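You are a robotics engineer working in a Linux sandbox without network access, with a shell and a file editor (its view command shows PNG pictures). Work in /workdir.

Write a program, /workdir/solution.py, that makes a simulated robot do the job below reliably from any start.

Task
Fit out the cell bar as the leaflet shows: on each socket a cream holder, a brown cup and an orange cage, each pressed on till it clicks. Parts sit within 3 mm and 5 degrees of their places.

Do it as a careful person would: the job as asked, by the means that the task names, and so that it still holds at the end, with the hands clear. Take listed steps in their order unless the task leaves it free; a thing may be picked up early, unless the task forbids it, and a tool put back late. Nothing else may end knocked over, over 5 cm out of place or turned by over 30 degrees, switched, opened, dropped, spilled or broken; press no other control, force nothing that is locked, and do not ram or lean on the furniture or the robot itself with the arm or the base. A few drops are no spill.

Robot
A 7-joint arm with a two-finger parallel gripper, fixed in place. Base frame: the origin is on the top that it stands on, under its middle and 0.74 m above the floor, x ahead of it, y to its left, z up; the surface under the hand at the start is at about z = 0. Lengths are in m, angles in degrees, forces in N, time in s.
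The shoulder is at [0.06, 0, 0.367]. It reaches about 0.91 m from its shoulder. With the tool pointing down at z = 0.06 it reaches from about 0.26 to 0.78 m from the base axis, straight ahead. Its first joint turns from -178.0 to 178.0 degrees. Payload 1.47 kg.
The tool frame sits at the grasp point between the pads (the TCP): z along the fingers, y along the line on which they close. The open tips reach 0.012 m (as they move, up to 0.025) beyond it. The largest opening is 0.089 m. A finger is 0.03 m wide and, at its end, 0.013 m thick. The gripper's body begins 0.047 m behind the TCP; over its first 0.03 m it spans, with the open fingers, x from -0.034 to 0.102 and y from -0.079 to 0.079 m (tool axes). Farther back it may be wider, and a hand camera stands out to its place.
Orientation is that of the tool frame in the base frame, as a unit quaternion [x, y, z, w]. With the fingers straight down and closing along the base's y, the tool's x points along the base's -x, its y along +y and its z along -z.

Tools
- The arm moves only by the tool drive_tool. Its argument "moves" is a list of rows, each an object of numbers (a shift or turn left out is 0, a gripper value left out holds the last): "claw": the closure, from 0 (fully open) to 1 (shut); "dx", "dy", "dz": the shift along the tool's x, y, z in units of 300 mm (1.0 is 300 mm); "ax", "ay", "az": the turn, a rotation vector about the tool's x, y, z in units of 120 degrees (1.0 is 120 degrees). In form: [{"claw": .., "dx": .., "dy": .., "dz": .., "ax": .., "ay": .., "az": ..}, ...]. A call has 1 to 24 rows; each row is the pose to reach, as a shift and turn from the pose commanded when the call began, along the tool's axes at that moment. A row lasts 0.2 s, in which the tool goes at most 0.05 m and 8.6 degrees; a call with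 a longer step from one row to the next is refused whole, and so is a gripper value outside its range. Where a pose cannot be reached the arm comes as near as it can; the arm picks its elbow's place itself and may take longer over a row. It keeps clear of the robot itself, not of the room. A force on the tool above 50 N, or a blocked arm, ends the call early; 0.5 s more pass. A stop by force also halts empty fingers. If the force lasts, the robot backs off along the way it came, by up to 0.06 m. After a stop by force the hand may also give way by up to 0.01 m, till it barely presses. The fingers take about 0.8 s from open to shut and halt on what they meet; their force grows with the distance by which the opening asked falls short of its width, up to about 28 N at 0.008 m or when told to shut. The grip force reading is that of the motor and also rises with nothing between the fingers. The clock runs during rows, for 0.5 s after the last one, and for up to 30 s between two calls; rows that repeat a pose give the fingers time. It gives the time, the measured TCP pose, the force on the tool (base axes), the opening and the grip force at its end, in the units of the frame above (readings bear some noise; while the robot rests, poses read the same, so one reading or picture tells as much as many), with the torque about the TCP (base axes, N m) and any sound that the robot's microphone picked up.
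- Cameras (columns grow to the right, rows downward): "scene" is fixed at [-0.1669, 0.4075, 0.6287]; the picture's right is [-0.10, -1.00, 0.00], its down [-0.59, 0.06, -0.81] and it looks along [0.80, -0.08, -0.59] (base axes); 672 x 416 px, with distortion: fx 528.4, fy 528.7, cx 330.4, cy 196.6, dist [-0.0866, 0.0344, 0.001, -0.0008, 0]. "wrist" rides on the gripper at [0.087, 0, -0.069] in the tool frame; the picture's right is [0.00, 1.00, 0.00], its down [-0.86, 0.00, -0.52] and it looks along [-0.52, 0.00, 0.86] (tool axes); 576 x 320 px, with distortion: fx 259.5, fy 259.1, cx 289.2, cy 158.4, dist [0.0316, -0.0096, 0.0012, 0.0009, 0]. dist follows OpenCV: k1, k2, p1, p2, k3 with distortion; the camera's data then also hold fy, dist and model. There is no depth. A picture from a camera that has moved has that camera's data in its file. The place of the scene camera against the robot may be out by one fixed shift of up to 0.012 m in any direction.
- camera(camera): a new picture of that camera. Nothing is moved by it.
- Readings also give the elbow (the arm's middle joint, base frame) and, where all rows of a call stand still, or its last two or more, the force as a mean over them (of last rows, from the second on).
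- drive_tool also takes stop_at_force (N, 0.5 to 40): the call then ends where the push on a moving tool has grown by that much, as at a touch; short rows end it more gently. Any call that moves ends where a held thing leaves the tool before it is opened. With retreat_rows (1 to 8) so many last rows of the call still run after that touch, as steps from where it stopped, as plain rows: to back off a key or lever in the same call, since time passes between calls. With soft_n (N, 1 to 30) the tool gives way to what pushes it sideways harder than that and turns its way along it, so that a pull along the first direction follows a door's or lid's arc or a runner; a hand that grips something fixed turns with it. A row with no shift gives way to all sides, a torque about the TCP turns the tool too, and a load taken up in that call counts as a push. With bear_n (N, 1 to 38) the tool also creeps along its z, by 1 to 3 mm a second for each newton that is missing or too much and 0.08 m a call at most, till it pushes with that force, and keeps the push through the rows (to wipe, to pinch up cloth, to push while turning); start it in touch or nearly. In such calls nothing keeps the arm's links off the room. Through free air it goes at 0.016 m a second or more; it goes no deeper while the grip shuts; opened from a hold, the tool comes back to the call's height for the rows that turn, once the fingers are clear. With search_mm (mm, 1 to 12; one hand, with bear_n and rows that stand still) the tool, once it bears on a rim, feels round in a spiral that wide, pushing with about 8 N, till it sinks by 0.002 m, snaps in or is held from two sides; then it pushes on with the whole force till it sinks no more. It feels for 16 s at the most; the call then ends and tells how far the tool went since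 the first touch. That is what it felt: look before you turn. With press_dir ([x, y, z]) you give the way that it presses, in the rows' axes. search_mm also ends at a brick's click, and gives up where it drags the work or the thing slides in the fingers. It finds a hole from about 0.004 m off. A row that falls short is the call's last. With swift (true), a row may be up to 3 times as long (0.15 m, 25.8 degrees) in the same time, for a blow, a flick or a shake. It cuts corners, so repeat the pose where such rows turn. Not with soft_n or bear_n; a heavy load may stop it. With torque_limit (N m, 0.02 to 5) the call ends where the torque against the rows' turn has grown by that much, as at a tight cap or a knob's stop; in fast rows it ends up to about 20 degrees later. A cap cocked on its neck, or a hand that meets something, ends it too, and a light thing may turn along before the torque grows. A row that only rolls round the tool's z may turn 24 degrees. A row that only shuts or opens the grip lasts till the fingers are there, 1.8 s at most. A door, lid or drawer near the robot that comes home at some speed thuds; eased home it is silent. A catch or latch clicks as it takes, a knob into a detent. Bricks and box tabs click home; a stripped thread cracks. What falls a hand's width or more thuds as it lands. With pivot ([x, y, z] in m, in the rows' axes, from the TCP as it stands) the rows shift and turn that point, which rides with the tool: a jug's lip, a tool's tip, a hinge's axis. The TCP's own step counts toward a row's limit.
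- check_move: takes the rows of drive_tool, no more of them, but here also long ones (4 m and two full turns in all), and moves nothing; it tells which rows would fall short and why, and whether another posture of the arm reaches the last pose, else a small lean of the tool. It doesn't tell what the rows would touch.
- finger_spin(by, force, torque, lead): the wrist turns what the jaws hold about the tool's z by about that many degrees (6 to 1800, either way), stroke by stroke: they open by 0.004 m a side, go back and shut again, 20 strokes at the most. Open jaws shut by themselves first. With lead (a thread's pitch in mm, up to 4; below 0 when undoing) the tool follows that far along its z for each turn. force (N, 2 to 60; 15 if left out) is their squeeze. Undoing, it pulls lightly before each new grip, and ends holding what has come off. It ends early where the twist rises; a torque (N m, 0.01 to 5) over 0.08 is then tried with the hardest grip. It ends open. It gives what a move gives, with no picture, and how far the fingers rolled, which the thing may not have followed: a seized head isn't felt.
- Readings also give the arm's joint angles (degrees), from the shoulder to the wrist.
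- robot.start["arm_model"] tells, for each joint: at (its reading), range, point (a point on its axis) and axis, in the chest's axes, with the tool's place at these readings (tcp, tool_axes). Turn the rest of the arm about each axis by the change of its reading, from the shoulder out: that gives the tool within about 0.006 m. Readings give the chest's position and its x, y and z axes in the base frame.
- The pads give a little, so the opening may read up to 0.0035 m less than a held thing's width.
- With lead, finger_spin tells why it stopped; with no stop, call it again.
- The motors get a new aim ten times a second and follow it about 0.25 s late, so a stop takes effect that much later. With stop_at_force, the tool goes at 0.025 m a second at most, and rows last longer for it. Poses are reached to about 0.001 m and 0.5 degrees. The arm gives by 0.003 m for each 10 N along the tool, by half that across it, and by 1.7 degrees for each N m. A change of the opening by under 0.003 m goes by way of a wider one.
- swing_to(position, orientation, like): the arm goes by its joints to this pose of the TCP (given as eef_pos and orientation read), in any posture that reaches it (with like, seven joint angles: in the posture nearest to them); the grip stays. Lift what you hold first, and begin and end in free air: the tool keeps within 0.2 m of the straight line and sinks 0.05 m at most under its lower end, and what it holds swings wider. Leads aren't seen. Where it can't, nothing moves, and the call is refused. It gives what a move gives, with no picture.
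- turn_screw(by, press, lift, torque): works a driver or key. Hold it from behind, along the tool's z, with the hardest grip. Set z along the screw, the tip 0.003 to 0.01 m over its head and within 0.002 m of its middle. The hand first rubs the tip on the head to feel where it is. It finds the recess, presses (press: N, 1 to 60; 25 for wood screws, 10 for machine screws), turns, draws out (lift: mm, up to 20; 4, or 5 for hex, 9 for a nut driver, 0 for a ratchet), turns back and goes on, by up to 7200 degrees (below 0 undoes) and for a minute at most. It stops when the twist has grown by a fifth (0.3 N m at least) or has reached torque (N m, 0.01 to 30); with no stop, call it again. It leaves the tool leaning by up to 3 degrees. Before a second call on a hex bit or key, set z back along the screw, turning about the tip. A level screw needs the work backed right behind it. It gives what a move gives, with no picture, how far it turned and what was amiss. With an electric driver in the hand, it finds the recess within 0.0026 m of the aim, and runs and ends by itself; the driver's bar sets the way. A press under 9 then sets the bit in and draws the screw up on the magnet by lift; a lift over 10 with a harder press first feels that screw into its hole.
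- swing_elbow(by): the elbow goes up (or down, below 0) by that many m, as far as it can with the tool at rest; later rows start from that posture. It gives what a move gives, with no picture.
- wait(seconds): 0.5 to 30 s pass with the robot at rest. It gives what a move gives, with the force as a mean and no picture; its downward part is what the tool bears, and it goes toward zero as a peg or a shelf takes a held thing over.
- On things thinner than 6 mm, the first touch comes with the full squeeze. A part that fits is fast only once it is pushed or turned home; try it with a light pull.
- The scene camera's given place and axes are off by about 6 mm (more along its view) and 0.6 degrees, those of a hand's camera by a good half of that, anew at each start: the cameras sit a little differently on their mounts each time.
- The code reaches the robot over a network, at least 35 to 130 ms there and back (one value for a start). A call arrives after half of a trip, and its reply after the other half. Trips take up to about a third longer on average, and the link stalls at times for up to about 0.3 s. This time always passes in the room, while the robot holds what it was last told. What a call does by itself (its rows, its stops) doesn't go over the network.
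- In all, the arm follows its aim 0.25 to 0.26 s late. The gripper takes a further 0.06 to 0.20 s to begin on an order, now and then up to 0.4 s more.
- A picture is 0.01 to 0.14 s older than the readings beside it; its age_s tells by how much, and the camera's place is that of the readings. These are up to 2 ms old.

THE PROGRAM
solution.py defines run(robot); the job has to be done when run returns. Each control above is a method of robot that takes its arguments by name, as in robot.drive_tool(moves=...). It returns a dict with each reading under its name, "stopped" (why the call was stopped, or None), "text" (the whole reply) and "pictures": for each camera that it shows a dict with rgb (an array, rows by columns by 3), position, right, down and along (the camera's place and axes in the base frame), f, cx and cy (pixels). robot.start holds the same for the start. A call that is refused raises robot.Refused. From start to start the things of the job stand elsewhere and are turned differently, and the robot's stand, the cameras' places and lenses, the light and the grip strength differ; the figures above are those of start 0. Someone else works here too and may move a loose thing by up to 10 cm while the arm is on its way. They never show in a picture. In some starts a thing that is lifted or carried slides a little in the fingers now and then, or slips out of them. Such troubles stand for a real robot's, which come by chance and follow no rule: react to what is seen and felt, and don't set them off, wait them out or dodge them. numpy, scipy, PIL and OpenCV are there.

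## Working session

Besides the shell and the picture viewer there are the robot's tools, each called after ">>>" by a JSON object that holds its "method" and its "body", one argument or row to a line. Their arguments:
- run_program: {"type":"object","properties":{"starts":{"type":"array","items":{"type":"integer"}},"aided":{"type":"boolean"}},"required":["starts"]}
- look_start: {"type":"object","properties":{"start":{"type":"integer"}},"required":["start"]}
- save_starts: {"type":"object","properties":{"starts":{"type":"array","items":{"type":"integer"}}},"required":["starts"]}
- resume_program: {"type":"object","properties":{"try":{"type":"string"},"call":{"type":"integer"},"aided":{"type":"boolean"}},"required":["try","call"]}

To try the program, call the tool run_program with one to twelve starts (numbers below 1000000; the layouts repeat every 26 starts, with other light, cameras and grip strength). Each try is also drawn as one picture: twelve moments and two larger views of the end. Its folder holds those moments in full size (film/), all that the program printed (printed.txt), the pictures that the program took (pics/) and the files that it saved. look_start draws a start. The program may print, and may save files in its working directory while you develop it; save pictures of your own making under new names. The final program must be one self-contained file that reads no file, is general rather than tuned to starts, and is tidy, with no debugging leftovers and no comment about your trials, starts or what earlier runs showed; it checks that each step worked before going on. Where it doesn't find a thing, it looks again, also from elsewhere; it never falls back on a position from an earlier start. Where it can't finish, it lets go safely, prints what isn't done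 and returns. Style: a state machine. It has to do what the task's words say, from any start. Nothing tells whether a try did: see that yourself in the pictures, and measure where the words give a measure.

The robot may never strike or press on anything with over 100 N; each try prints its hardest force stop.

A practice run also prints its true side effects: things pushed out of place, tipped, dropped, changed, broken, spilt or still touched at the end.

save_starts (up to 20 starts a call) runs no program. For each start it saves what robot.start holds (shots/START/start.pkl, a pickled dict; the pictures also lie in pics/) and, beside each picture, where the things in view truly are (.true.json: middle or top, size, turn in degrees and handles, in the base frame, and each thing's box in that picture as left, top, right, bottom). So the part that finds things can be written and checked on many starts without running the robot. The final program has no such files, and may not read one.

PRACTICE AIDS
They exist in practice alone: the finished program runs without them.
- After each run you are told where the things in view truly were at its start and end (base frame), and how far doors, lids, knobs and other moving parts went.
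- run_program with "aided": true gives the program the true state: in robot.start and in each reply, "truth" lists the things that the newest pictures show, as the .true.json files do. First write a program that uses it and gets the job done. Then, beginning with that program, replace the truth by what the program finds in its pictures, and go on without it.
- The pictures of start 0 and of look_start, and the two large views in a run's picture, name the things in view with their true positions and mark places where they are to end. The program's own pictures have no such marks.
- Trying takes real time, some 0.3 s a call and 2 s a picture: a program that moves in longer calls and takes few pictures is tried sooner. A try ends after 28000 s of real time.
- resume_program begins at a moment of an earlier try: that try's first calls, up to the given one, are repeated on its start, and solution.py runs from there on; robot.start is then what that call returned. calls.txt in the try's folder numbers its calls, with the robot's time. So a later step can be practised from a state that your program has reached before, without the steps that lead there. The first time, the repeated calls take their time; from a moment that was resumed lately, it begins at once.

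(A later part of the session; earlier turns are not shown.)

```bash
cd /workdir && cat src/45_edges.py src/46_find.py
```

```text
# ---------------------------------------------------------------- exact places from edges

@dataclass
class Edges:
    """Points on a thing, and the edge found for each in a picture."""
    view: View
    points: np.ndarray
    pixels: np.ndarray
    normals: np.ndarray

    def misses(self, points):
        return np.sum((self.view.project(points) - self.pixels) * self.normals, axis=1)


def rim(view, points, count=48):
    """Evenly spread points on the outline of a convex thing, with their outward normals in the picture."""
    points = points.reshape(-1, 3)
    pixels = view.project(points)
    order = cv2.convexHull(pixels.astype(np.float32), returnPoints=False)[:, 0]
    order = np.r_[order, order[0]]
    way = np.r_[0, np.cumsum(np.linalg.norm(np.diff(pixels[order], axis=0), axis=1))]
    marks = np.linspace(0, way[-1], count, endpoint=False)
    spread = np.stack([np.interp(marks, way, column) for column in points[order].T], -1)
    pixels = view.project(spread)
    tangents = np.roll(pixels, -1, 0) - np.roll(pixels, 1, 0)
    normals = tangents[:, ::-1] * [1, -1] / (np.linalg.norm(tangents, axis=1, keepdims=True) + 1e-9)
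    return spread, normals * np.sign(np.sum(normals * (pixels - pixels.mean(0))))


def trace(view, image, points, normals, reach, least_fall):
    """Looks along each normal, `reach` pixels either way, for where the image falls most steeply."""
    offsets = np.arange(-reach - 0.5, reach + 0.51, 0.25)
    start = view.project(points)
    fall = -np.gradient(view.pick(image, start[:, None] + offsets[:, None] * normals[:, None], cv2.INTER_CUBIC), axis=1) * 4
    fall = cv2.GaussianBlur(fall, (5, 1), 1.2)
    seen = ~np.isnan(fall).any(axis=1) & ~view.behind_bar(points)
    peak = np.argmax(np.nan_to_num(fall), axis=1)
    rows, peak_in = np.arange(len(peak)), np.clip(peak, 1, len(offsets) - 2)
    before, top, after = (fall[rows, peak_in + k] for k in (-1, 0, 1))
    good = seen & (peak == peak_in) & (top > least_fall)
    exact = offsets[peak_in] + 0.125 * (before - after) / np.minimum(before - 2 * top + after, -1e-9)
    return Edges(view, points[good], (start + exact[:, None] * normals)[good], normals[good])


def circle(centre, radius, count=48):
    return centre + radius * heading(np.arange(count) * 360 / count)


def socket_edges(view, bar, index, reach):
    """A bare socket's outline, where the pale strip lies behind it."""
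    foot = bar.to_base([SOCKETS[index], 0, 0])
    points, normals = rim(view, np.array([circle(foot + z * UP, r) for z, r in SOCKET_RINGS]))
    behind = bar.to_local(view.onto_plane(view.project(points), STRIP[2]))
    keep = (np.abs(behind[:, 1]) < 0.0115) & (points[:, 2] < 0.032)
    return trace(view, -np.exp(view.light), points[keep], normals[keep], reach, 0.08) if keep.any() else None


def part_edges(view, part, reach):
    """The edges that show a part best: a standing holder's bright top, else its coloured outline."""
    if part.kind is HOLDER and abs(part.axis[2]) > 0.9:
        top = circle(part.centre + UP * HOLDER.height / 2, HOLDER.radius)
        return trace(view, np.exp(view.light), *rim(view, top), reach, 0.06)
    return trace(view, np.minimum(view.red, 0.3 if part.kind is HOLDER else 0.9), *rim(view, part.outline(32)), reach, 0.025)


def lenient(misses, scale):
    """Shrinks the misses that are much larger than `scale`, so that false edges count for little."""
    return np.sign(misses) * scale * np.sqrt(np.log1p((misses / scale) ** 2))


def calibrate(views, bar, mount):
    """Finds the wrist camera's true mounting together with the bar's exact place, from the bare sockets."""
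    for reach in (4, 2.5, 1.5):
        sockets = [e for v in views for k in range(len(SOCKETS)) if (e := socket_edges(v, bar, k, reach))]
        if sum(len(e.points) for e in sockets) < 60:
            raise Trouble("the sockets' edges do not show")

        def misses(x, bar=bar, sockets=sockets, scale=0.15 * reach):
            for view in views:
                view.remount(x[:6])
            moved = Frame(bar.origin + at_height(x[6:8], 0), bar.angle + np.degrees(x[8]))
            out = [e.misses(moved.to_base(bar.to_local(e.points))) - x[9] for e in sockets]
            return np.r_[lenient(np.concatenate(out), scale), x[:6] / 0.01, x[9]]

        x = least_squares(misses, np.r_[mount, np.zeros(4)], x_scale=[1e-3] * 3 + [3e-3] * 3 + [1e-3, 1e-3, 1e-2, 1], max_nfev=25).x
        miss = np.median(np.abs(misses(x)))
        mount, bar = x[:6], Frame(bar.origin + at_height(x[6:8], 0), bar.angle + np.degrees(x[8]))
    if miss > 0.3 or np.linalg.norm(mount[:3]) > 0.025 or np.linalg.norm(mount[3:]) > np.radians(2.5):
        raise Trouble("the pictures of the sockets do not agree")
    return mount, bar


# ---------------------------------------------------------------- finding the loose parts

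def contour(view, kind, centres, axes):
    """For parts placed so: points on their outlines as this view sees them, and the outward ways."""
    ray = unit(centres - view.eye)
    side = unit(np.cross(ray, axes) + 1e-9)
    lengthwise = np.cross(side, ray)
    turns = np.radians([0, 30, 60, 88, -30, -60, -88])
    outward = np.cos(turns)[:, None] * lengthwise[:, None] + np.sin(turns)[:, None] * side[:, None]
    radial = unit(outward - np.sum(outward * axes[:, None], -1, keepdims=True) * axes[:, None])
    half = axes[:, None] * kind.height / 2
    top, foot = half + kind.radius * radial, -half - kind.rings[0][1] * radial
    flank = np.array([-0.2, 0.4])[:, None] * half + kind.radius * side[:, None]
    points = np.concatenate([top, foot, flank, flank - 2 * kind.radius * side[:, None]], axis=1)
    ways = np.concatenate([outward, -outward] + [s * side[:, None] for s in (1, 1, -1, -1)], axis=1)
    return centres[:, None] + points, ways


def mean_shown(values):
    """The mean of each row, or nan where much of the row is hidden."""
    shown = np.mean(~np.isnan(values), axis=-1)
    return np.where(shown > 0.65, np.nan_to_num(values).mean(axis=-1) / np.maximum(shown, 0.65), np.nan)


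def likeness(views, kind, centres, axes):
    """How well the outlines of parts placed so match the pictures: 1 at best, nan where none shows them."""
    scores = []
    for view in views:
        points, ways = contour(view, kind, centres, axes)
        margin = (0.0012 + 1.2 * np.linalg.norm(centres - view.eye, axis=1) / view.focal[0])[:, None, None]
        core = 0.7 * centres[:, None] + 0.3 * points[:, ::2]
        inner = view.sample(view.tints[kind], np.concatenate([points - margin * ways, core], axis=1))
        outer = view.pick((1 - view.tints[kind]) * (1 + view.plain) / 2, view.project(points + margin * ways))
        scores.append(mean_shown(inner) + mean_shown(outer) - 1)
    count = np.sum(~np.isnan(scores), axis=0)
    return np.where(count > 0, np.nansum(scores, axis=0) / (count + 0.05), np.nan)


def match(views, part):
    return likeness(views, part.kind, part.centre[None], part.axis[None])[0]


def markedness(views, part):
    """How clearly the pictures show a part's marks where it has them."""
    falls = [0.0]
    for mark in part.kind.marks:
        rings = part.outline(24, mark)
        end = {0: -1, part.kind.height: 1}.get(mark[0][0])
        normals = end * part.axis if end else unit(rings[0] - rings[0].mean(axis=0))
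        for view in views:
            bright, dark = view.sample(view.light, rings)
            falls += list((bright - dark)[np.sum(unit(view.eye - rings[0]) * normals, axis=1) > 0.45])
    return np.nanmean(np.clip(falls, -0.7, 0.7))


def fitness(views, world, part):
    """How likely it is that a part stands or lies just so; one that has not been handled is hardly on its head."""
    odds = 0.03 if part.upright else 0 if part.lying or part.kind in world.handled else -0.15
    return np.nan_to_num(match(views, part)) + 0.3 * markedness(views, part) + odds


def tinted_spots(views, kind, z):
    """Places at height z that have the kind's colour in most pictures that show them."""
    spots = [np.zeros((0, 3))]
    for view in views:
        core = cv2.erode((view.tints[kind] > 0.5).astype(np.uint8), np.ones((3, 3), np.uint8))
        rows, columns = np.nonzero(core & view.in_the_open())
        if len(rows):
            spots.append(view.onto_plane(np.c_[columns, rows], z))
    step = 0.003 if kind is CAGE else 0.0015
    spots = np.unique(np.round(np.vstack(spots)[:, :2] / step), axis=0) * step
    spots = np.c_[spots, np.full(len(spots), z)][np.hypot(*spots.T) < 1.0]
    spots = spots[::len(spots) // 30000 + 1]
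    votes = [np.nan_to_num(view.sample(view.tints[kind], spots[None])[0] - 0.5) for view in views if len(spots)]
    return spots[np.sum(votes, axis=0) > 0] if votes else spots


def placings(views, world, kind):
    """Centres and axes worth trying for parts of a kind: standing or lying, on the table or on the bar."""
    centres, axes = [], []
    lying = heading(np.arange(0, 180, 10 if kind is CAGE else 30))
    for floor in (0, BOARD[2], STRIP[2]):
        for height, ways in ((kind.height / 2, [UP]), (kind.radius, lying)):
            spots = tinted_spots(views, kind, floor + height)
            spots = spots[(world.floor(spots) == floor) & (world.fixed_distance(spots) > 0)]
            spots = spots[::len(spots) // 1500 + 1]
            centres += [spots] * len(ways)
            axes += [np.tile(way, (len(spots), 1)) for way in ways]
    return centres, axes


def spot_parts(views, world, kind):
    """The parts of a kind that the pictures show. Each is then marked as hiding what lies behind it."""
    centres, axes = placings(views, world, kind)
    scores = np.concatenate([np.nan_to_num(likeness(views, kind, c, a)) if len(c) else [] for c, a in zip(centres, axes)])
    centres, axes = np.vstack(centres), np.vstack(axes)
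    scores -= 0.03 * (world.floor(centres) > 0)
    parts = []
    while len(scores) and scores.max() > 0.55:
        best = np.argmax(scores)
        near = rod_distance(centres, centres[best], axes[best], kind.radius, kind.height / 2) < 0.8 * kind.radius
        rivals = [np.argmax(scores * group) for group in (near & (axes[:, 2] > 0), near & (axes[:, 2] == 0))]
        guesses = [Part(kind, centres[k], axes[k]) for k in rivals if near[k] and scores[k] > 0.3]
        guesses = [g for g in guesses + [g.flipped() for g in guesses] if sharpen(views, g) < 1 and match(views, g) > 0.5]
        scores[near] = 0
        if guesses:
            parts.append(max(guesses, key=lambda guess: fitness(views, world, guess)))
            cover_parts(views, parts[-1:], 1)
    return parts


def sharpen(views, part):
    """Moves a part onto its edges; gives their median miss in pixels."""
    miss = np.inf
    for reach in (4, 2):
        edges = [e for view in views if len((e := part_edges(view, part, reach)).points) > 20]
        if not edges:
            return np.inf

        def misses(x, edges=edges):
            turn = Rotation.from_rotvec(x[2] * part.lying * UP)
            out = [e.misses(turn.apply(e.points - part.centre) + part.centre + at_height(x, 0) / 1000) - x[3] for e in edges]
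            return np.concatenate(out + [x * [0.1, 0.1, 1, 1]])

        fit = least_squares(misses, np.zeros(4), loss="cauchy", f_scale=0.2 * reach, x_scale=[1, 1, 0.1, 1], max_nfev=15)
        part.centre = part.centre + at_height(fit.x, 0) / 1000
        part.axis = Rotation.from_rotvec(fit.x[2] * UP).apply(part.axis)
        miss = float(np.median(np.abs(fit.fun)))
    return miss


def vanished(views, part):
    """Whether a picture shows bare table where the part should be."""
    core = 0.5 * (part.outline(6).reshape(1, -1, 3) + part.centre)
    return any(np.mean(view.sample(view.table, core) > 0.5) > 0.6 for view in views)


def confirm(views, part):
    """Sets a known part's place more exactly; False if the pictures speak against it."""
    if np.isnan(match(views, part)):
        return True
    closer = Part(part.kind, part.centre, part.axis)
    if not (sharpen(views, closer) < 1 and match(views, closer) > 0.55):
        return False
    part.centre = closer.centre
    return True


def cover_parts(views, parts, margin=2):
    for view in views:
        for part in parts:
            view.cover(part.outline(), margin)


def update_parts(views, world, target=None):
    """Strikes out the parts that have gone, checks the target part and adds new ones."""
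    for view in views:
        view.cover(box_skin(*PLATE, 0.02), 2)
        for index in range(len(SOCKETS)):
            radius, top = world.stack(index)
            view.cover(np.array([circle(world.socket(index) + z * UP, radius, 12) for z in (STRIP[2], top)]), 1)
    world.parts = [part for part in world.parts if not vanished(views, part)]
    cover_parts(views, [part for part in world.parts if not part.doubtful and part is not target])
    if target in world.parts:
        target.doubtful = not (target.studied or confirm(views, target))
        cover_parts(views, [target])
    for kind in (CAGE, HOLDER, CUP):
        cover_parts(views, [part for part in world.parts if part.doubtful and part.kind is kind])
        if min(world.fitted) <= KINDS.index(kind):
            world.parts += spot_parts(views, world, kind)


def shows_on_socket(views, world, index, kind):
    """Whether a socket carries a part of the kind; None unless the pictures agree on it."""
    top = world.socket(index) + UP * (kind.seat + kind.height)
    disc = np.vstack([circle(top, share * kind.radius, 12) for share in (0.3, 0.6, 0.85)])[None]
    signs = [ramp(mean_shown(view.sample(view.red - view.blue, disc))[0], *kind.warmth) for view in views]
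    verdicts = {bool(sign > 0.5) for sign in signs if not np.isnan(sign)}
    return verdicts.pop() if len(verdicts) == 1 else None


def find_table(views, world):
    """Places well inside the open table, with how far each is from its edges and from large things."""
    grid = plane_grid(world.bar, 0.5, 0.5, 0.01, 0.0)
    table = np.max([np.nan_to_num(view.sample(view.table, grid)) for view in views], axis=0) > 0.5
    table |= (world.distance(grid) < 0.015) & (world.fixed_distance(grid) > 0.015)
    table = cv2.medianBlur(table.astype(np.uint8), 3)
    margins = 0.01 * cv2.distanceTransform(np.pad(table, 1), cv2.DIST_L2, 5)[1:-1, 1:-1]
    return grid[margins > 0.045], margins[margins > 0.045]
```

```bash
cd /workdir && cat src/50_hand.py src/60_plan.py
```

```text
# ---------------------------------------------------------------- moving the hand

@dataclass
class Pose:
    position: np.ndarray
    axes: np.ndarray
    joints: np.ndarray = None

    def carries(self, load):
        """A load at this pose, in the base frame."""
        return Part(load.kind, self.position + self.axes @ load.centre, self.axes @ load.axis)


class Hand:
    """Drives the robot and keeps track of the measured and the commanded pose."""

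    def __init__(self, robot, world):
        self.robot, self.world = robot, world
        self.linkage = Linkage(robot.start)
        self.read(robot.start)
        self.aim = self.pose
        self.mount = np.zeros(6)
        self.load = None                      # the held part, in the tool's frame
        self.hold_gap = 0.0
        wrist = robot.start["pictures"]["wrist"]
        self.eye = (np.array(wrist["position"]) - self.pose.position) @ self.pose.axes
        self.gaze = np.array(wrist["along"]) @ self.pose.axes

    def read(self, reply):
        self.pose = Pose(np.array(reply["eef_pos"], float), Rotation.from_quat(reply["orientation"]).as_matrix(),
                         np.radians(reply["joint angles"]))
        self.gap = reply["finger_gap"]
        self.reply = reply
        return reply

    def picture(self):
        """A wrist picture, with the fingers' places in it."""
        picture = self.robot.camera(camera="wrist")["pictures"]["wrist"]
        return dict(picture, fingers=self.fingers())

    def fingers(self):
        points = finger_points(self.gap)
        return [self.pose.position + points[side] @ self.pose.axes.T for side in (points[:, 1] > 0, points[:, 1] <= 0)]

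    def view(self, picture, bar=None):
        view = View(picture, self.mount)
        for finger in picture["fingers"]:
            view.cover(finger, 2 if self.mount.any() else 12)
        if bar:
            view.allow_for(bar)
        return view

    def drive(self, rows, **options):
        try:
            return self.read(self.robot.drive_tool(moves=rows, **options))
        except self.robot.Refused as refusal:
            raise Trouble(f"a move was refused: {refusal}") from None

    def wait(self, seconds):
        self.read(self.robot.wait(seconds=seconds))

    def set_gap(self, gap):
        if abs(gap - self.gap) > 0.002:
            self.drive([{"claw": float(np.clip(1 - gap / FULL_GAP, 0, 1))}])

    def hold(self, load):
        self.load, self.hold_gap = load, self.gap

    def check_hold(self):
        if abs(self.gap - self.hold_gap) > 0.002:
            raise Trouble(f"the {self.load.kind.name} has slipped: the fingers are {1000 * self.gap:.1f} mm apart")

    def line(self, position, step=0.04, **options):
        """A straight move that keeps the hand's turn; False if it was stopped on the way."""
        shift = (position - self.aim.position) @ self.aim.axes
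        count = int(np.clip(np.ceil(np.linalg.norm(shift) / step), 1, 23))
        rows = [dict(zip(("dx", "dy", "dz"), (shift * min(k / count, 1) / 0.3).tolist())) for k in range(1, count + 2)]
        stopped = self.drive(rows, **options)["stopped"]
        self.aim = Pose(self.pose.position if stopped else np.array(position), self.aim.axes)
        return not stopped

    def rise(self, z):
        if self.pose.position[2] < z - 0.01:
            self.line(at_height(self.aim.position, z))

    def reach(self, position, way):
        """Comes gently along `way` to just this position, taking up the joints' play; False if it touched something."""
        if not self.line(position - 0.004 * way + self.aim.position - self.pose.position, stop_at_force=6):
            return False
        for _ in range(2):
            miss = position - self.pose.position
            if np.linalg.norm(miss) > 0.0006 and not self.line(self.aim.position + miss):
                return False
        return True

    def bear(self, **options):
        """Presses straight down; True if something clicked."""
        reply = self.drive([{}] * 24, bear_n=10, press_dir=(-UP @ self.pose.axes).tolist(), **options)
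        self.aim = Pose(self.pose.position, self.aim.axes)
        return "snap" in str(reply.get("heard"))

    def straighten(self):
        """Stands the upper arm upright, where the first and the third joint can trade their turns freely."""
        first, third, last = self.pose.joints[[0, 2, 6]]
        if abs(np.degrees(third)) < 20:
            return
        around = np.radians(bearing(self.pose.position - self.linkage.shoulder))
        joints = np.array([first, 0, around - first, np.radians(112), 0, np.radians(68), last])
        position, axes, _, _ = self.linkage.forward(joints[None])
        self.travel(Pose(position[0], axes[0], joints))

    def swing(self, pose):
        """Goes by the joints to a pose; False if the robot finds no way."""
        try:
            self.read(self.robot.swing_to(position=pose.position.tolist(),
                                          orientation=Rotation.from_matrix(pose.axes).as_quat().tolist(),
                                          like=np.degrees(pose.joints).tolist()))
        except self.robot.Refused:
            return False
        self.aim = self.pose if self.reply["stopped"] else pose
        if self.reply["stopped"]:
            raise Trouble(f"a swing was stopped: {self.reply['stopped']}")
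        return True

    def room(self, positions, axes, gap, load=None, skip=None, joints=None):
        """The least distance of the hand, its load and the forearm from things, for each pose."""
        fingers = finger_points(gap)
        body = np.vstack([PALM, fingers] + ([] if load is None else list(load.outline(8))))
        points = positions[:, None] + body @ axes.transpose(0, 2, 1)
        room = np.minimum(self.world.distance(points, skip).min(axis=1), points[:, :len(PALM), 2].min(axis=1))
        if joints is not None:
            balls = self.linkage.forearm(joints)
            room = np.minimum(room, np.minimum(self.world.distance(balls), balls[..., 2]).min(axis=1) - 0.05)
        return room

    def is_clear(self, start, end):
        """Whether a swing between two postures keeps off things; one that starts or ends near them may stay so."""
        share = np.linspace(0, 1, 4 + int(np.degrees(np.abs(end - start) * [1, 1, 1, 1, 0.5, 0.5, 0.3]).max() / 2))
        joints = start + share[:, None] * (end - start)
        positions, axes, _, _ = self.linkage.forward(joints)
        room = self.room(positions, axes, self.gap, self.load, joints=joints)
        sag = positions[[0, -1], 2].min() - positions[:, 2].min()
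        return sag < 0.025 and room.min() >= min(0.012, room[0] - 0.003, room[-1] - 0.003)

    def detours(self, goal):
        """Higher poses with a clear swing to them and a clear one on to the goal."""
        start = self.pose.joints
        seeds = start + np.array([0.5, 0, 1, 0.25, 0.75])[:, None] * (goal.joints - start)
        places, axes, _, _ = self.linkage.forward(seeds)
        for z in (0.16, 0.21, 0.27, 0.34):
            for spots in (places, 0.45 * unit(places * [1, 1, 0])):
                positions = spots * [1, 1, 0] + z * UP
                joints, reached = self.linkage.solve(positions, axes, seeds)
                for k in np.flatnonzero(reached & (self.room(positions, axes, self.gap, self.load, joints=joints) > 0.015)):
                    moves = np.linalg.norm(positions[k] - self.pose.position) > 0.01
                    if moves and self.is_clear(start, joints[k]) and self.is_clear(joints[k], goal.joints):
                        yield Pose(positions[k], axes[k], joints[k])

    def travel(self, goal):
        """Swings to a pose, by a detour if the direct way is not clear; False if there is no way."""
        for _ in range(4):
            if self.is_clear(self.pose.joints, goal.joints) and self.swing(goal):
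                return True
            if not any(map(self.swing, self.detours(goal))):
                break
        return False

    def go(self, goal):
        if not self.travel(goal):
            raise Trouble("there is no clear way for the arm")

    def vantage(self, target, distance, yaw, tilt):
        """A free pose from which the camera looks at `target`, turned and tilted about as asked; or None."""
        turns, tilts = (a.ravel() for a in np.meshgrid(np.arange(-40, 41, 10), np.arange(-10, 41, 10)))
        axes = tool_axes(yaw + turns, tilts)
        positions = target - axes @ (self.eye + distance * self.gaze)
        joints, reached = self.linkage.solve(positions, axes)
        free = reached & (self.room(positions, axes, FULL_GAP, joints=joints) > 0.02)
        cost = np.abs(turns) + 1.5 * np.abs(tilts - tilt) + 0.3 * np.degrees(np.abs(joints[:, 2]) + 0.3 * np.abs(joints[:, 4]))
        best = np.argmin(np.where(free, cost, np.inf))
        return Pose(positions[best], axes[best], joints[best]) if free[best] else None


# ---------------------------------------------------------------- planning errands

YAWS = np.arange(0, 360, 10.0)
PLAY = 0.0065             # between an open finger and the part
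LEAST_ROOM = 0.0025
SAFE_MARGIN = 0.14        # this far from the table's edge a part may be lifted
SKIM = 0.006              # till then it is carried this high
HALF_FINGER = 0.0155
STEEPEST = 66             # the most that the hand can lean at the table
OVERHANG = -0.011         # held at this crossing, a part reaches the table before the leaning fingers do
# The hand's tilt, where the part crosses the fingertips' edge, and a cost for gripping so.
STYLES = ((0, 0, 0), (0, 0.005, 0.8), (0, -0.005, 0.8), (10, -0.004, 2), (-10, 0.004, 2), (0, 0.009, 2.5), (0, -0.009, 2.5),
          (10, -0.009, 3), (-10, 0.009, 3), (0, 0.013, 4), (0, -0.013, 4), (20, -0.009, 4), (-20, 0.009, 4),
          (30, -0.009, 6), (-30, 0.009, 6), (40, -0.009, 8), (-40, 0.009, 8), (50, -0.009, 10))


@dataclass
class Errand:
    """How a part is taken, and where it goes."""
    part: Part
    load: Part            # the part as it will lie in the hand
    pose: Pose
    hover: Pose
    cost: float
    tilt: float           # the hand's tilt as it lets go
    index: int = None     # the part's socket; None if it is put down on the table


def width(load):
    return load.kind.height if abs(load.axis[1]) > 0.7 else 2 * load.kind.radius


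def open_gap(load):
    return width(load) + 2 * PLAY


def held_as(kind, axis, tilt, crossing, clear):
    """How a part lies in a hand at yaw 0 whose fingertips end `clear` over the floor; None if they would miss it."""
    axes = tool_axes(0, tilt)
    up, load = UP @ axes, Part(kind, np.zeros(3), axis @ axes)
    middle, highest = (kind.radius, kind.radius - 0.002) if abs(axis[2]) < 0.5 else (kind.height / 2, kind.height - 0.005)
    edge = clear + HALF_FINGER * abs(up[0]) + crossing * up[0]
    load.centre = np.array([crossing, 0, tip_reach(width(load))]) + up * (middle - edge)
    return load if edge <= highest else None


def to_lowest(load, axes):
    """From the TCP to the point under the load's middle that is level with its lowest point."""
    return at_height(axes @ load.centre, np.min(load.outline() @ axes[2]))


def strain(joints):
    """A cost for postures near the joints' ends or with the elbow turned out."""
    angles = np.abs(np.degrees(joints))
    return angles[:, 2] / 30 + angles[:, 4] / 150 + np.maximum(angles[:, [3, 6]] - [168, 130], 0) @ [1 / 5, 1 / 30]


def scarce(room):
    """A cost that grows as the room left for the hand runs out."""
    return np.maximum(0.010 - room, 0) ** 2 * 1e5


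def cheapest(errands):
    return min(filter(None, errands), key=lambda errand: errand.cost, default=None)


class Planner:
    def __init__(self, hand, world):
        self.hand, self.world = hand, world

    def carry_height(self):
        """A height for a carried part's lowest point that clears all parts."""
        return max([self.world.stack(k)[1] for k in range(len(SOCKETS))] + [CAGE.height]) + 0.016

    def lane(self, ends, starts, axes, gap, skip):
        """Straight runs of the open hand: the postures at their starts and ends, and their cost."""
        linkage = self.hand.linkage
        end_joints, reached = linkage.solve(ends, axes)
        start_joints, also = linkage.solve(starts, axes, end_joints)
        room = np.where(reached & also & (np.abs(start_joints - end_joints).max(axis=1) < 0.7), np.inf, -1.0)
        for share in (0, 0.12, 0.25, 0.45, 0.7, 1):
            live = room > LEAST_ROOM
            if live.any():
                joints = (end_joints + share * (start_joints - end_joints))[live]
                places = (ends + share * (starts - ends))[live]
                room[live] = np.minimum(room[live], self.hand.room(places, axes[live], gap, None, skip, joints))
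        turn = np.degrees(np.abs(start_joints[:, 6] - self.hand.pose.joints[6]))
        cost = scarce(room) + np.maximum(strain(start_joints), strain(end_joints)) + turn / 200
        return start_joints, end_joints, np.where(room > LEAST_ROOM, cost, np.inf)

    def lowest(self, part):
        """How near the fingertips may come to what a part lies on."""
        return LEAST_ROOM + 0.0005 if self.world.floor(part.centre) else 0.0015

    def sight(self, part, eyes):
        """How far the lines of sight to a part's top pass from other things."""
        top = at_height(part.centre, part.outline()[..., 2].max())
        shares = np.linspace(0.06, 1, 24)[:, None]
        return self.world.distance(top + shares * (eyes[:, None] - top), part).min(axis=1)

    def take(self, part, load, axes, extra, tilt, index=None):
        """The errand with the best free one of these turns of the hand, or None."""
        ends = part.centre - axes @ load.centre
        starts = ends - axes[:, :, 2] * np.minimum(self.carry_height() / -axes[:, 2:, 2], 0.12)
        start_joints, end_joints, cost = self.lane(ends, starts, axes, open_gap(load), part)
        cost += extra + 4 * (self.sight(part, starts + axes @ self.hand.eye) < 0.006)
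        k = np.argmin(cost)
        pose, hover = Pose(ends[k], axes[k], end_joints[k]), Pose(starts[k], axes[k], start_joints[k])
        return Errand(part, load, pose, hover, cost[k], tilt, index) if np.isfinite(cost[k]) else None

    def inward(self, errand):
        """A free way, low over the table, that takes the part away from its edge before it is lifted; or None."""
        hand, world = self.hand, self.world
        shifts = world.table - at_height(errand.part.centre, 0)
        lengths = np.linalg.norm(shifts, axis=1)
        gains = np.minimum(world.margins, SAFE_MARGIN) - np.max(world.margins - lengths) - 0.3 * lengths
        shifts = shifts[[k for k in np.argsort(-gains) if gains[k] > 0.01][:150]]
        if errand.part.lying or not len(shifts):
            return None
        low, axes = errand.pose.position + SKIM * UP, np.tile(errand.pose.axes, (len(shifts), 1, 1))
        costs = self.lane(low + shifts, errand.hover.position + shifts, axes, hand.gap, None)[2]
        for shift in shifts[costs < max(errand.cost, 2)]:
            places = low + np.linspace(0, 1, 25)[:, None] * shift
            room = hand.room(places, axes[[0] * len(places)], hand.gap, hand.load)
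            if room.min() > min(0.008, room[0] - 0.0005):
                return shift
        return None

    def landings(self, load, tilt, place, index=None):
        """The free poses from which the load can go straight down onto a place, with their costs; the best first."""
        axes = tool_axes(YAWS, tilt)
        ends = place - np.array([to_lowest(load, turn) for turn in axes])
        starts = ends + UP * max(self.carry_height() - place[2], 0.03)
        joints, _, cost = self.lane(ends, starts, axes, open_gap(load), index)
        return [(Pose(starts[k], axes[k], joints[k]), cost[k]) for k in np.argsort(cost) if np.isfinite(cost[k])]

    def over_socket(self, load, tilt, place, index):
        landings = self.landings(load, tilt, place, index)
        if not landings:
            raise Trouble("the way to the socket is not free")
        return landings[0][0]

    def fitting(self, parts, index):
        """The best errand that takes one of these upright parts to the socket."""
        best = None
        for tilt, crossing, extra in STYLES if parts else ():
            if best and best.cost < extra + 1:
                break
            kind = parts[0].kind
            load = held_as(kind, UP, tilt, crossing, kind.grip)
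            landings = load and self.landings(load, tilt, self.world.socket(index) + UP * kind.seat, index)
            if landings:
                best = cheapest([best] + [self.take(part, load, tool_axes(YAWS, tilt), extra + landings[0][1], tilt, index)
                                          for part in parts])
        return best

    def tipping(self, part):
        """The errand that turns a part by a quarter: from its head onto its side, or from there onto its foot."""
        kind = part.kind
        if part.lying:
            tilt = min(STEEPEST + kind.sway - 90, 0)
            load, yaws = held_as(kind, heading(0), tilt, OVERHANG, self.lowest(part)), bearing(part.axis[None])
        else:
            tilt, yaws = 0, YAWS
            load = held_as(kind, -UP, tilt, OVERHANG, kind.height - 0.011)
        return self.take(part, load, tool_axes(yaws, tilt), 0, STEEPEST)

    def shifting(self, part):
        """The best errand that just moves a part to a clear place."""
        if part.lying:
            ways = [(heading(turn), bearing(part.axis[None]) - turn, self.lowest(part)) for turn in (0, 90, 180, 270)]
        else:
            ways = [(part.axis, YAWS, CAGE.grip if part.kind is CAGE else 0.0035)]
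        return cheapest(self.take(part, load, tool_axes(yaws, tilt), extra, tilt)
                        for axis, yaws, clear in ways for tilt, crossing, extra in STYLES
                        if (load := held_as(part.kind, axis, tilt, crossing, clear)))

    def freeing(self, parts):
        """An errand that brings one of these parts nearer to being fitted, if need be by moving a neighbour."""
        neighbours = [q for q in self.world.parts if not q.doubtful and q not in parts]
        neighbours.sort(key=lambda q: min(apart(q.centre, part.centre) for part in parts))
        tips = (self.tipping(part) for part in parts if not part.upright)
        return next(filter(None, chain(tips, map(self.shifting, parts + neighbours[:2]))), None)

    def clearing(self, load, tilt, near):
        """A roomy place to put the load down where it can be taken again, and the pose over it."""
        spots = self.world.table
        room = self.world.distance(spots + 0.008 * UP)
        reach = np.hypot(*(spots - self.hand.linkage.shoulder)[:, :2].T)
        cost = np.linalg.norm(spots - at_height(near, 0), axis=1) + 3 * np.maximum(np.abs(reach - 0.45) - 0.1, 0)
        cost += 6 * np.maximum(0.07 - room, 0)
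        for k in [k for k in np.argsort(cost) if room[k] > 0.03][:600:15]:
            for pose, effort in self.landings(load, tilt, spots[k])[:18:2]:
                part = pose.carries(load).settled()
                if effort < 7 and (part.upright or self.tipping(part)):
                    return spots[k], pose
        raise Trouble(f"there is no place to put the {load.kind.name} down")
```

```bash
cd /workdir && cat src/70_job.py
```

```text
# ---------------------------------------------------------------- the job

class State(Enum):
    FIND_BAR = auto()     # get the bar's rough place
    SURVEY = auto()       # measure the bar, the camera's mounting and the parts
    CHOOSE = auto()       # decide what comes next
    SEARCH = auto()       # look over the table for a missing part
    STUDY = auto()        # look at a part from all sides
    APPROACH = auto()     # go over the part and check that it is there
    TAKE = auto()
    CARRY = auto()
    PRESS = auto()        # press the part on till it clicks
    PUT_DOWN = auto()     # stand the part on the table instead
    LET_GO = auto()
    INSPECT = auto()      # check what the sockets carry
    PUSH_HOME = auto()    # press on a part that sits loosely on its socket
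    RECOVER = auto()
    PARK = auto()
    DONE = auto()


MOST_ROUNDS = 110         # choices in all; a job without trouble takes 19
MOST_SETBACKS = 12


class Job:
    """The state machine: each state is a method that gives the next state."""

    def __init__(self, robot):
        self.robot = robot
        self.world = World()
        self.hand = Hand(robot, self.world)
        self.planner = Planner(self.hand, self.world)
        self.surveyed = False
        self.level = 0            # which kind of part is being fitted
        self.errand = None
        self.place = None         # where the held part is to go
        self.way_out = None       # the free position from which the hand came down
        self.suspect = None       # the part to study
        self.loose = None         # the socket whose part has to be pushed home
        self.lookouts = []        # the places not yet searched
        self.rounds = 0
        self.setbacks = 0

    def run(self):
        state = State.FIND_BAR
        while state is not State.DONE:
            try:
                state = getattr(self, state.name.lower())()
            except Trouble as trouble:
                print(f"{state.name}: {trouble}")
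                self.setbacks += 1
                state = State.DONE if state is State.PARK else State.RECOVER if self.setbacks < MOST_SETBACKS + 3 else State.PARK
        self.report()

    def report(self):
        missing = [f"{kind.name} {index + 1}" for index, count in enumerate(self.world.fitted) for kind in KINDS[count:]]
        print("Not done: " + ", ".join(missing) if missing else "All five holders, cups and cages are on.")

    # ------------------------------------------------------------ looking

    def pictures(self, wishes):
        """Pictures from those of the vantages (target, distance, yaw, tilt) that the arm can get to."""
        pictures = []
        for pose in filter(None, (self.hand.vantage(*wish) for wish in wishes)):
            if self.hand.travel(pose):
                self.hand.set_gap(FULL_GAP)
                pictures.append(self.hand.picture())
        return pictures

    def views(self, wishes):
        views = [self.hand.view(picture, self.world.bar) for picture in self.pictures(wishes)]
        if not views:
            raise Trouble("the arm cannot get to where it has to look")
        return views

    def round_trip(self, target, start, turns):
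        """Yaws at these turns from `start`, in the order that is the shortest for the wrist."""
        return sorted(np.add(start, turns), key=lambda yaw: self.hand.pose.joints[6] * wrap(yaw - bearing(target)))

    def plan_search(self):
        """Spreads lookouts over the table, the nearest to the bar first."""
        self.lookouts = []
        for spot in sorted(self.world.table, key=lambda spot: apart(spot, self.world.bar.origin)):
            if all(apart(spot, other) > 0.17 for other in self.lookouts) and np.hypot(*spot[:2]) < 0.85:
                self.lookouts.append(spot)

    def find_bar(self):
        hand, world = self.hand, self.world
        world.bar = None
        hand.rise(0.34)
        if self.setbacks % 6:
            outward = (0, 50, -50, 100, -100)[self.setbacks % 6 - 1]
            view = self.views([(0.45 * heading(outward), 0.5, outward, 20)])[0]
        else:
            view = View(self.robot.camera(camera="scene")["pictures"]["scene"])
        world.bar = spot_bar(view)
        if not world.bar:
            raise Trouble("the bar is not to be seen")
        world.leaflet = spot_leaflet([view], world.bar, 0.5, np.arange(0, 360, 4)) or world.leaflet
        hand.straighten()
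        return State.SURVEY

    def survey(self):
        hand, world = self.hand, self.world
        middle, ahead = world.bar.origin, world.along_bar()
        yaws = self.round_trip(middle, ahead, (-90, 0, 90, 160))
        high = self.pictures([(middle + heading(ahead) * shift, 0.42, yaw, 20) for shift, yaw in zip((-0.05, 0, 0.05, 0), yaws)])
        views = [hand.view(picture) for picture in high]
        bars = [bar for view in views if (bar := find_sockets(view, world.bar))]
        if len(bars) < 2:
            raise Trouble("the sockets are not to be seen")
        rough = Frame(np.median([bar.origin for bar in bars], axis=0), np.median([bar.angle for bar in bars]))
        hand.mount, world.bar = calibrate(views, rough, hand.mount)
        leaflet = spot_leaflet(views, world.bar, 0.5, np.arange(0, 360, 4))
        if leaflet:
            world.leaflet, world.leaflet_doubt = leaflet, 0.008
        sides = np.repeat(self.round_trip(middle, ahead, (-90, 90)), 2)
        low = self.pictures([(world.bar.origin + heading(ahead) * shift, 0.24, yaw, 20)
                             for shift, yaw in zip((-0.1, 0.1, 0.1, -0.1), sides)])
        hand.mount, world.bar = calibrate([hand.view(picture) for picture in high + low], world.bar, hand.mount)
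        views = [hand.view(picture, world.bar) for picture in high + low]
        update_parts(views, world)
        world.table, world.margins = find_table(views, world)
        for part in world.parts:
            part.doubtful = not part.upright or world.floor(part.centre) > 0
        self.surveyed = True
        self.plan_search()
        return State.CHOOSE

    def search(self):
        target = self.lookouts.pop(0)
        pictures = self.pictures([(target, 0.28, yaw, 20) for yaw in self.round_trip(target, bearing(target), (-45, 45))])
        if pictures:
            update_parts([self.hand.view(picture, self.world.bar) for picture in pictures], self.world)
        return State.CHOOSE

    def study(self):
        world, place = self.world, self.suspect.centre
        try:
            views = self.views([(place, 0.2, yaw, -10) for yaw in self.round_trip(place, bearing(place), (-135, -45, 45, 135))])
        finally:
            world.parts = [part for part in world.parts if not part.doubtful or apart(part.centre, place) > 0.04]
        update_parts(views, world)
        for part in world.parts:
            if part.doubtful and apart(part.centre, place) < 0.04:
                part.doubtful, part.studied = False, True
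        return State.CHOOSE

    def inspect(self):
        world, kind = self.world, KINDS[self.level]
        middle = world.bar.origin + 0.05 * UP
        views = self.views([(middle, 0.26, yaw, 20) for yaw in self.round_trip(middle, world.along_bar(), (-90, 90))])
        for index in range(len(SOCKETS)):
            shows = shows_on_socket(views, world, index, kind)
            if world.fitted[index] > self.level and shows is False:
                world.fitted[index] = self.level
                raise Trouble(f"{kind.name} {index + 1} is not on its socket")
            if world.fitted[index] == self.level and shows:
                self.loose = index
                return State.PUSH_HOME
        update_parts(views, world)
        if min(world.fitted) > self.level:
            self.level += 1
            self.plan_search()
        return State.CHOOSE

    # ------------------------------------------------------------ working

    def choose(self):
        world = self.world
        self.rounds += 1
        if self.level == len(KINDS) or self.rounds > MOST_ROUNDS or self.setbacks >= MOST_SETBACKS:
            return State.PARK
        if not self.surveyed:
            return State.FIND_BAR
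        kind = KINDS[self.level]
        bare = [index for index, count in enumerate(world.fitted) if count == self.level]
        parts = [part for part in world.parts if part.kind is kind]
        if not bare:
            return State.INSPECT
        self.suspect = next((part for part in parts if part.doubtful), None)
        parts = [part for part in parts if not part.doubtful]
        if len(parts) < len(bare) and (self.suspect or self.lookouts):
            return State.STUDY if self.suspect else State.SEARCH
        if not parts:
            print(f"No {kind.name} is to be found.")
            return State.PARK
        index = min(bare, key=lambda k: apart(world.socket(k), self.hand.linkage.shoulder))
        self.errand = self.planner.fitting([part for part in parts if part.upright], index) or self.planner.freeing(parts)
        if not self.errand:
            for part in parts:
                part.doubtful = True
            raise Trouble(f"there is no way to take a {kind.name}")
        return State.APPROACH

    def approach(self):
        hand, errand = self.hand, self.errand
        hand.set_gap(min(hand.gap, open_gap(errand.load)))
        hand.go(errand.hover)
        hand.set_gap(open_gap(errand.load))
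        update_parts([hand.view(hand.picture(), self.world.bar)], self.world, errand.part)
        if errand.part not in self.world.parts or errand.part.doubtful:
            return State.CHOOSE
        self.errand = self.planner.take(errand.part, errand.load, errand.pose.axes[None], 0, errand.tilt, errand.index)
        return State.TAKE if self.errand else State.CHOOSE

    def take(self):
        hand, errand = self.hand, self.errand
        part, load = errand.part, errand.load
        part.doubtful, self.way_out = True, errand.hover.position
        if not hand.reach(errand.pose.position, errand.pose.axes[:, 2]):
            raise Trouble("the hand met something on its way down")
        hand.set_gap(0)
        if abs(hand.gap - width(load)) > 0.0017:
            closed = hand.gap
            hand.set_gap(open_gap(load))
            raise Trouble(f"the fingers closed to {1000 * closed:.1f} mm, which does not fit the {part.kind.name}")
        self.world.parts.remove(part)
        hand.hold(Part(part.kind, ((part.centre - hand.pose.position) @ hand.pose.axes) * [1, 0, 1], load.axis))
        shift = self.planner.inward(errand)
        if shift is not None and hand.line(hand.aim.position + SKIM * UP):
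            hand.line(hand.aim.position + shift, 0.015)
            self.way_out = self.way_out + at_height(hand.pose.position - errand.pose.position, 0)
        self.leave()
        return State.CARRY

    def leave(self):
        """Goes back to the free position from which the hand came down."""
        if self.way_out is not None and not self.hand.line(self.way_out, 0.02):
            raise Trouble(f"the way up was stopped: {self.hand.reply['stopped']}")
        self.way_out = None

    def carry(self):
        hand, errand, load = self.hand, self.errand, self.hand.load
        hand.check_hold()
        if errand.index is None:
            self.place, above = self.planner.clearing(load, errand.tilt, hand.pose.position)
        else:
            self.place = self.world.socket(errand.index) + UP * load.kind.seat
            above = self.planner.over_socket(load, errand.tilt, self.place, errand.index)
        hand.go(above)
        hand.check_hold()
        self.way_out = above.position
        return State.PUT_DOWN if errand.index is None else State.PRESS

    def press(self):
        hand, kind = self.hand, self.hand.load.kind
        ready = at_height(self.place, kind.meets + 0.008) - to_lowest(hand.load, hand.pose.axes)
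        for spiral in (4, 9):
            if not hand.reach(ready, -UP) and hand.pose.position[2] > ready[2] + 0.012:
                raise Trouble(f"the {kind.name} was stopped on its way down: {hand.reply['stopped']}")
            hand.check_hold()
            if hand.bear(search_mm=spiral):
                self.world.fitted[self.errand.index] += 1
                return State.LET_GO
            hand.line(at_height(hand.aim.position, ready[2] + 0.012), 0.005)
        raise Trouble(f"the {kind.name} did not click")

    def put_down(self):
        hand = self.hand
        rest = self.place - to_lowest(hand.load, hand.pose.axes)
        if hand.reach(rest + 0.008 * UP, -UP):
            hand.line(hand.aim.position - 0.018 * UP, 0.001, stop_at_force=2)
        self.world.parts.append(hand.pose.carries(hand.load).settled())
        self.world.handled.add(hand.load.kind)
        return State.LET_GO

    def let_go(self):
        hand = self.hand
        load, hand.load = hand.load, None
        hand.set_gap(open_gap(load))
        self.leave()
        if self.errand.index is None:
            hand.set_gap(0)
            if hand.gap > EMPTY:
                hand.hold(load)
                raise Trouble(f"the {load.kind.name} has come up with the fingers")
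        return State.CHOOSE

    def push_home(self):
        hand, world, kind = self.hand, self.world, KINDS[self.level]
        top = world.socket(self.loose) + UP * (kind.meets + kind.height)
        flush = Part(kind, UP * (tip_reach(0) - kind.height / 2), -UP)      # a load that ends where the fingers do
        above = self.planner.over_socket(flush, 0, top, self.loose)
        hand.set_gap(0)
        hand.go(above)
        self.way_out = above.position
        hand.reach(top + UP * (tip_reach(0) + 0.004), -UP)
        clicked = hand.bear() or abs(hand.pose.position[2] - tip_reach(0) - kind.seat - kind.height) < 0.0015
        self.leave()
        if not clicked:
            raise Trouble(f"{kind.name} {self.loose + 1} does not go home")
        world.fitted[self.loose] += 1
        return State.CHOOSE

    def recover(self):
        hand = self.hand
        hand.wait(2)
        hand.line(hand.aim.position + 0.002 * UP)       # the first move after a loss is stopped at once
        self.leave()
        if not self.surveyed:
            return State.CHOOSE
        self.plan_search()
        self.world.handled.add(KINDS[self.level])
        if hand.load and hand.gap > EMPTY:
            hand.hold(hand.load)
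            self.errand.index = None
            return State.CARRY
        lost, hand.load = hand.load, None
        return State.INSPECT if lost else State.CHOOSE

    def park(self):
        hand = self.hand
        if hand.load:
            hand.line(at_height(hand.aim.position, 0.02), stop_at_force=2)
            hand.set_gap(open_gap(hand.load))
        hand.rise(0.25)
        return State.DONE


def run(robot):
    Job(robot).run()
```

```bash
cd /workdir && cat exp/rec.py && cat src/*.py exp/rec.py > /tmp/s.py && cmp /tmp/s.py solution.py && echo same; cat dbg.sh; cat mk.sh
```

```text
import pickle as _pickle, time as _time, io as _io, contextlib as _ctx, re as _re, copy as _copy
_CAP = globals().get('_CAP', (900, 1500))
class _Recorder:
    def __init__(self, robot):
        self._r = robot; self.t0 = _time.time(); self.start = robot.start; self.Refused = robot.Refused; self.log = [('start', {}, robot.start)]; self.states = []
    def __getattr__(self, name):
        f = getattr(self._r, name)
        def call(**kw):
            if len(self.log) > _CAP[0] or _time.time() - self.t0 > _CAP[1]:
                raise SystemExit('DEV CAP')
            try:
                rep = f(**kw)
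            except self.Refused as e:
                self.log.append((name, kw, {'refused': str(e)})); raise
            self.log.append((name, kw, rep)); return rep
        return call
def _desc(p):
    return '%s(%.3f,%.3f,%.3f %s%s)' % (p.kind.name, *p.centre, 'up' if p.upright else 'ly%.0f' % bearing(p.axis) if p.lying else 'down', '?' if p.doubtful else '')
def _wrap(name):
    f = getattr(Job, name)
    def g(self):
        w = self.world; before = list(w.parts); n = len(_rec.log)
        _rec.states.append((n, name, self.hand.mount.copy(), w.bar and (w.bar.origin, w.bar.angle), w.leaflet and (w.leaflet.origin, w.leaflet.angle), list(w.fitted),
                            [(KINDS.index(p.kind), p.centre.copy(), p.axis.copy(), p.doubtful, p.studied, bool(self.errand and p is self.errand.part)) for p in w.parts]))
        print('#%d %s' % (n, name), end=' ')
        load = self.hand.load
        out = f(self)
        if name == 'choose' and out is State.APPROACH:
            e = self.errand; print('\n ', _desc(e.part), '->', e.index, 'tilt %.0f/%.0f x %.3f cost %.1f' % (np.degrees(np.arcsin(e.pose.axes[2, 0])), e.tilt, e.load.centre[0], e.cost), end=' ')
        if name == 'press':
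            print('miss', (1000 * (self.hand.pose.carries(load).centre - UP * load.kind.height / 2 - self.place)).round(1), end=' ')
        if name == 'survey':
            print(self.hand.mount.round(4), w.bar, [sum(p.kind is k for p in w.parts) for k in KINDS], [_desc(p) for p in w.parts if p.doubtful], end=' ')
        elif name not in ('take', 'put_down'):
            print(*['+' + _desc(p) for p in w.parts if p not in before], *['-' + _desc(p) for p in before if p not in w.parts], end=' ')
        return out
    setattr(Job, name, g)
for _s in State:
    if _s is not State.DONE: _wrap(_s.name.lower())
_run = run
def run(robot):
    global _rec
    _rec = rec = _Recorder(robot); t = _time.time(); c = _time.process_time(); out = _io.StringIO()
    try:
        with _ctx.redirect_stdout(out):
            _run(rec)
    finally:
        _pickle.dump(rec.log, open('log.pkl', 'wb')); _pickle.dump(rec.states, open('states.pkl', 'wb')); open('dbg.txt', 'w').write(out.getvalue())
        print('\n'.join(m[:130] for m in _re.findall(r'(?:[A-Z_]{4,}: |!!|Not done|All five).*', out.getvalue())[:22]))
        print('real %.0f s cpu %.0f s' % (_time.time() - t, _time.process_time() - c))
same
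#!/bin/bash
# dbg.sh RUN from to : compact state log
tr '#' '\n' < runs/$1/dbg.txt | grep -v '^ *$' | grep -v '^[0-9]* \(choose\|carry\|take\|let_go\|approach\) *$' | awk -v a=${2:-0} -v b=${3:-9999} '{ if ($1 ~ /^[0-9]+$/) n=$1; if (n>=a && n<=b) print }' | cut -c1-${4:-200}
#!/bin/bash
# mk.sh SEED "levels" "hows"
(cat src/*.py; echo; echo "_SEED, _LEVELS, _HOWS = $1, $2, $3"; cat exp/e7.py exp/rec.py) > solution.py
```

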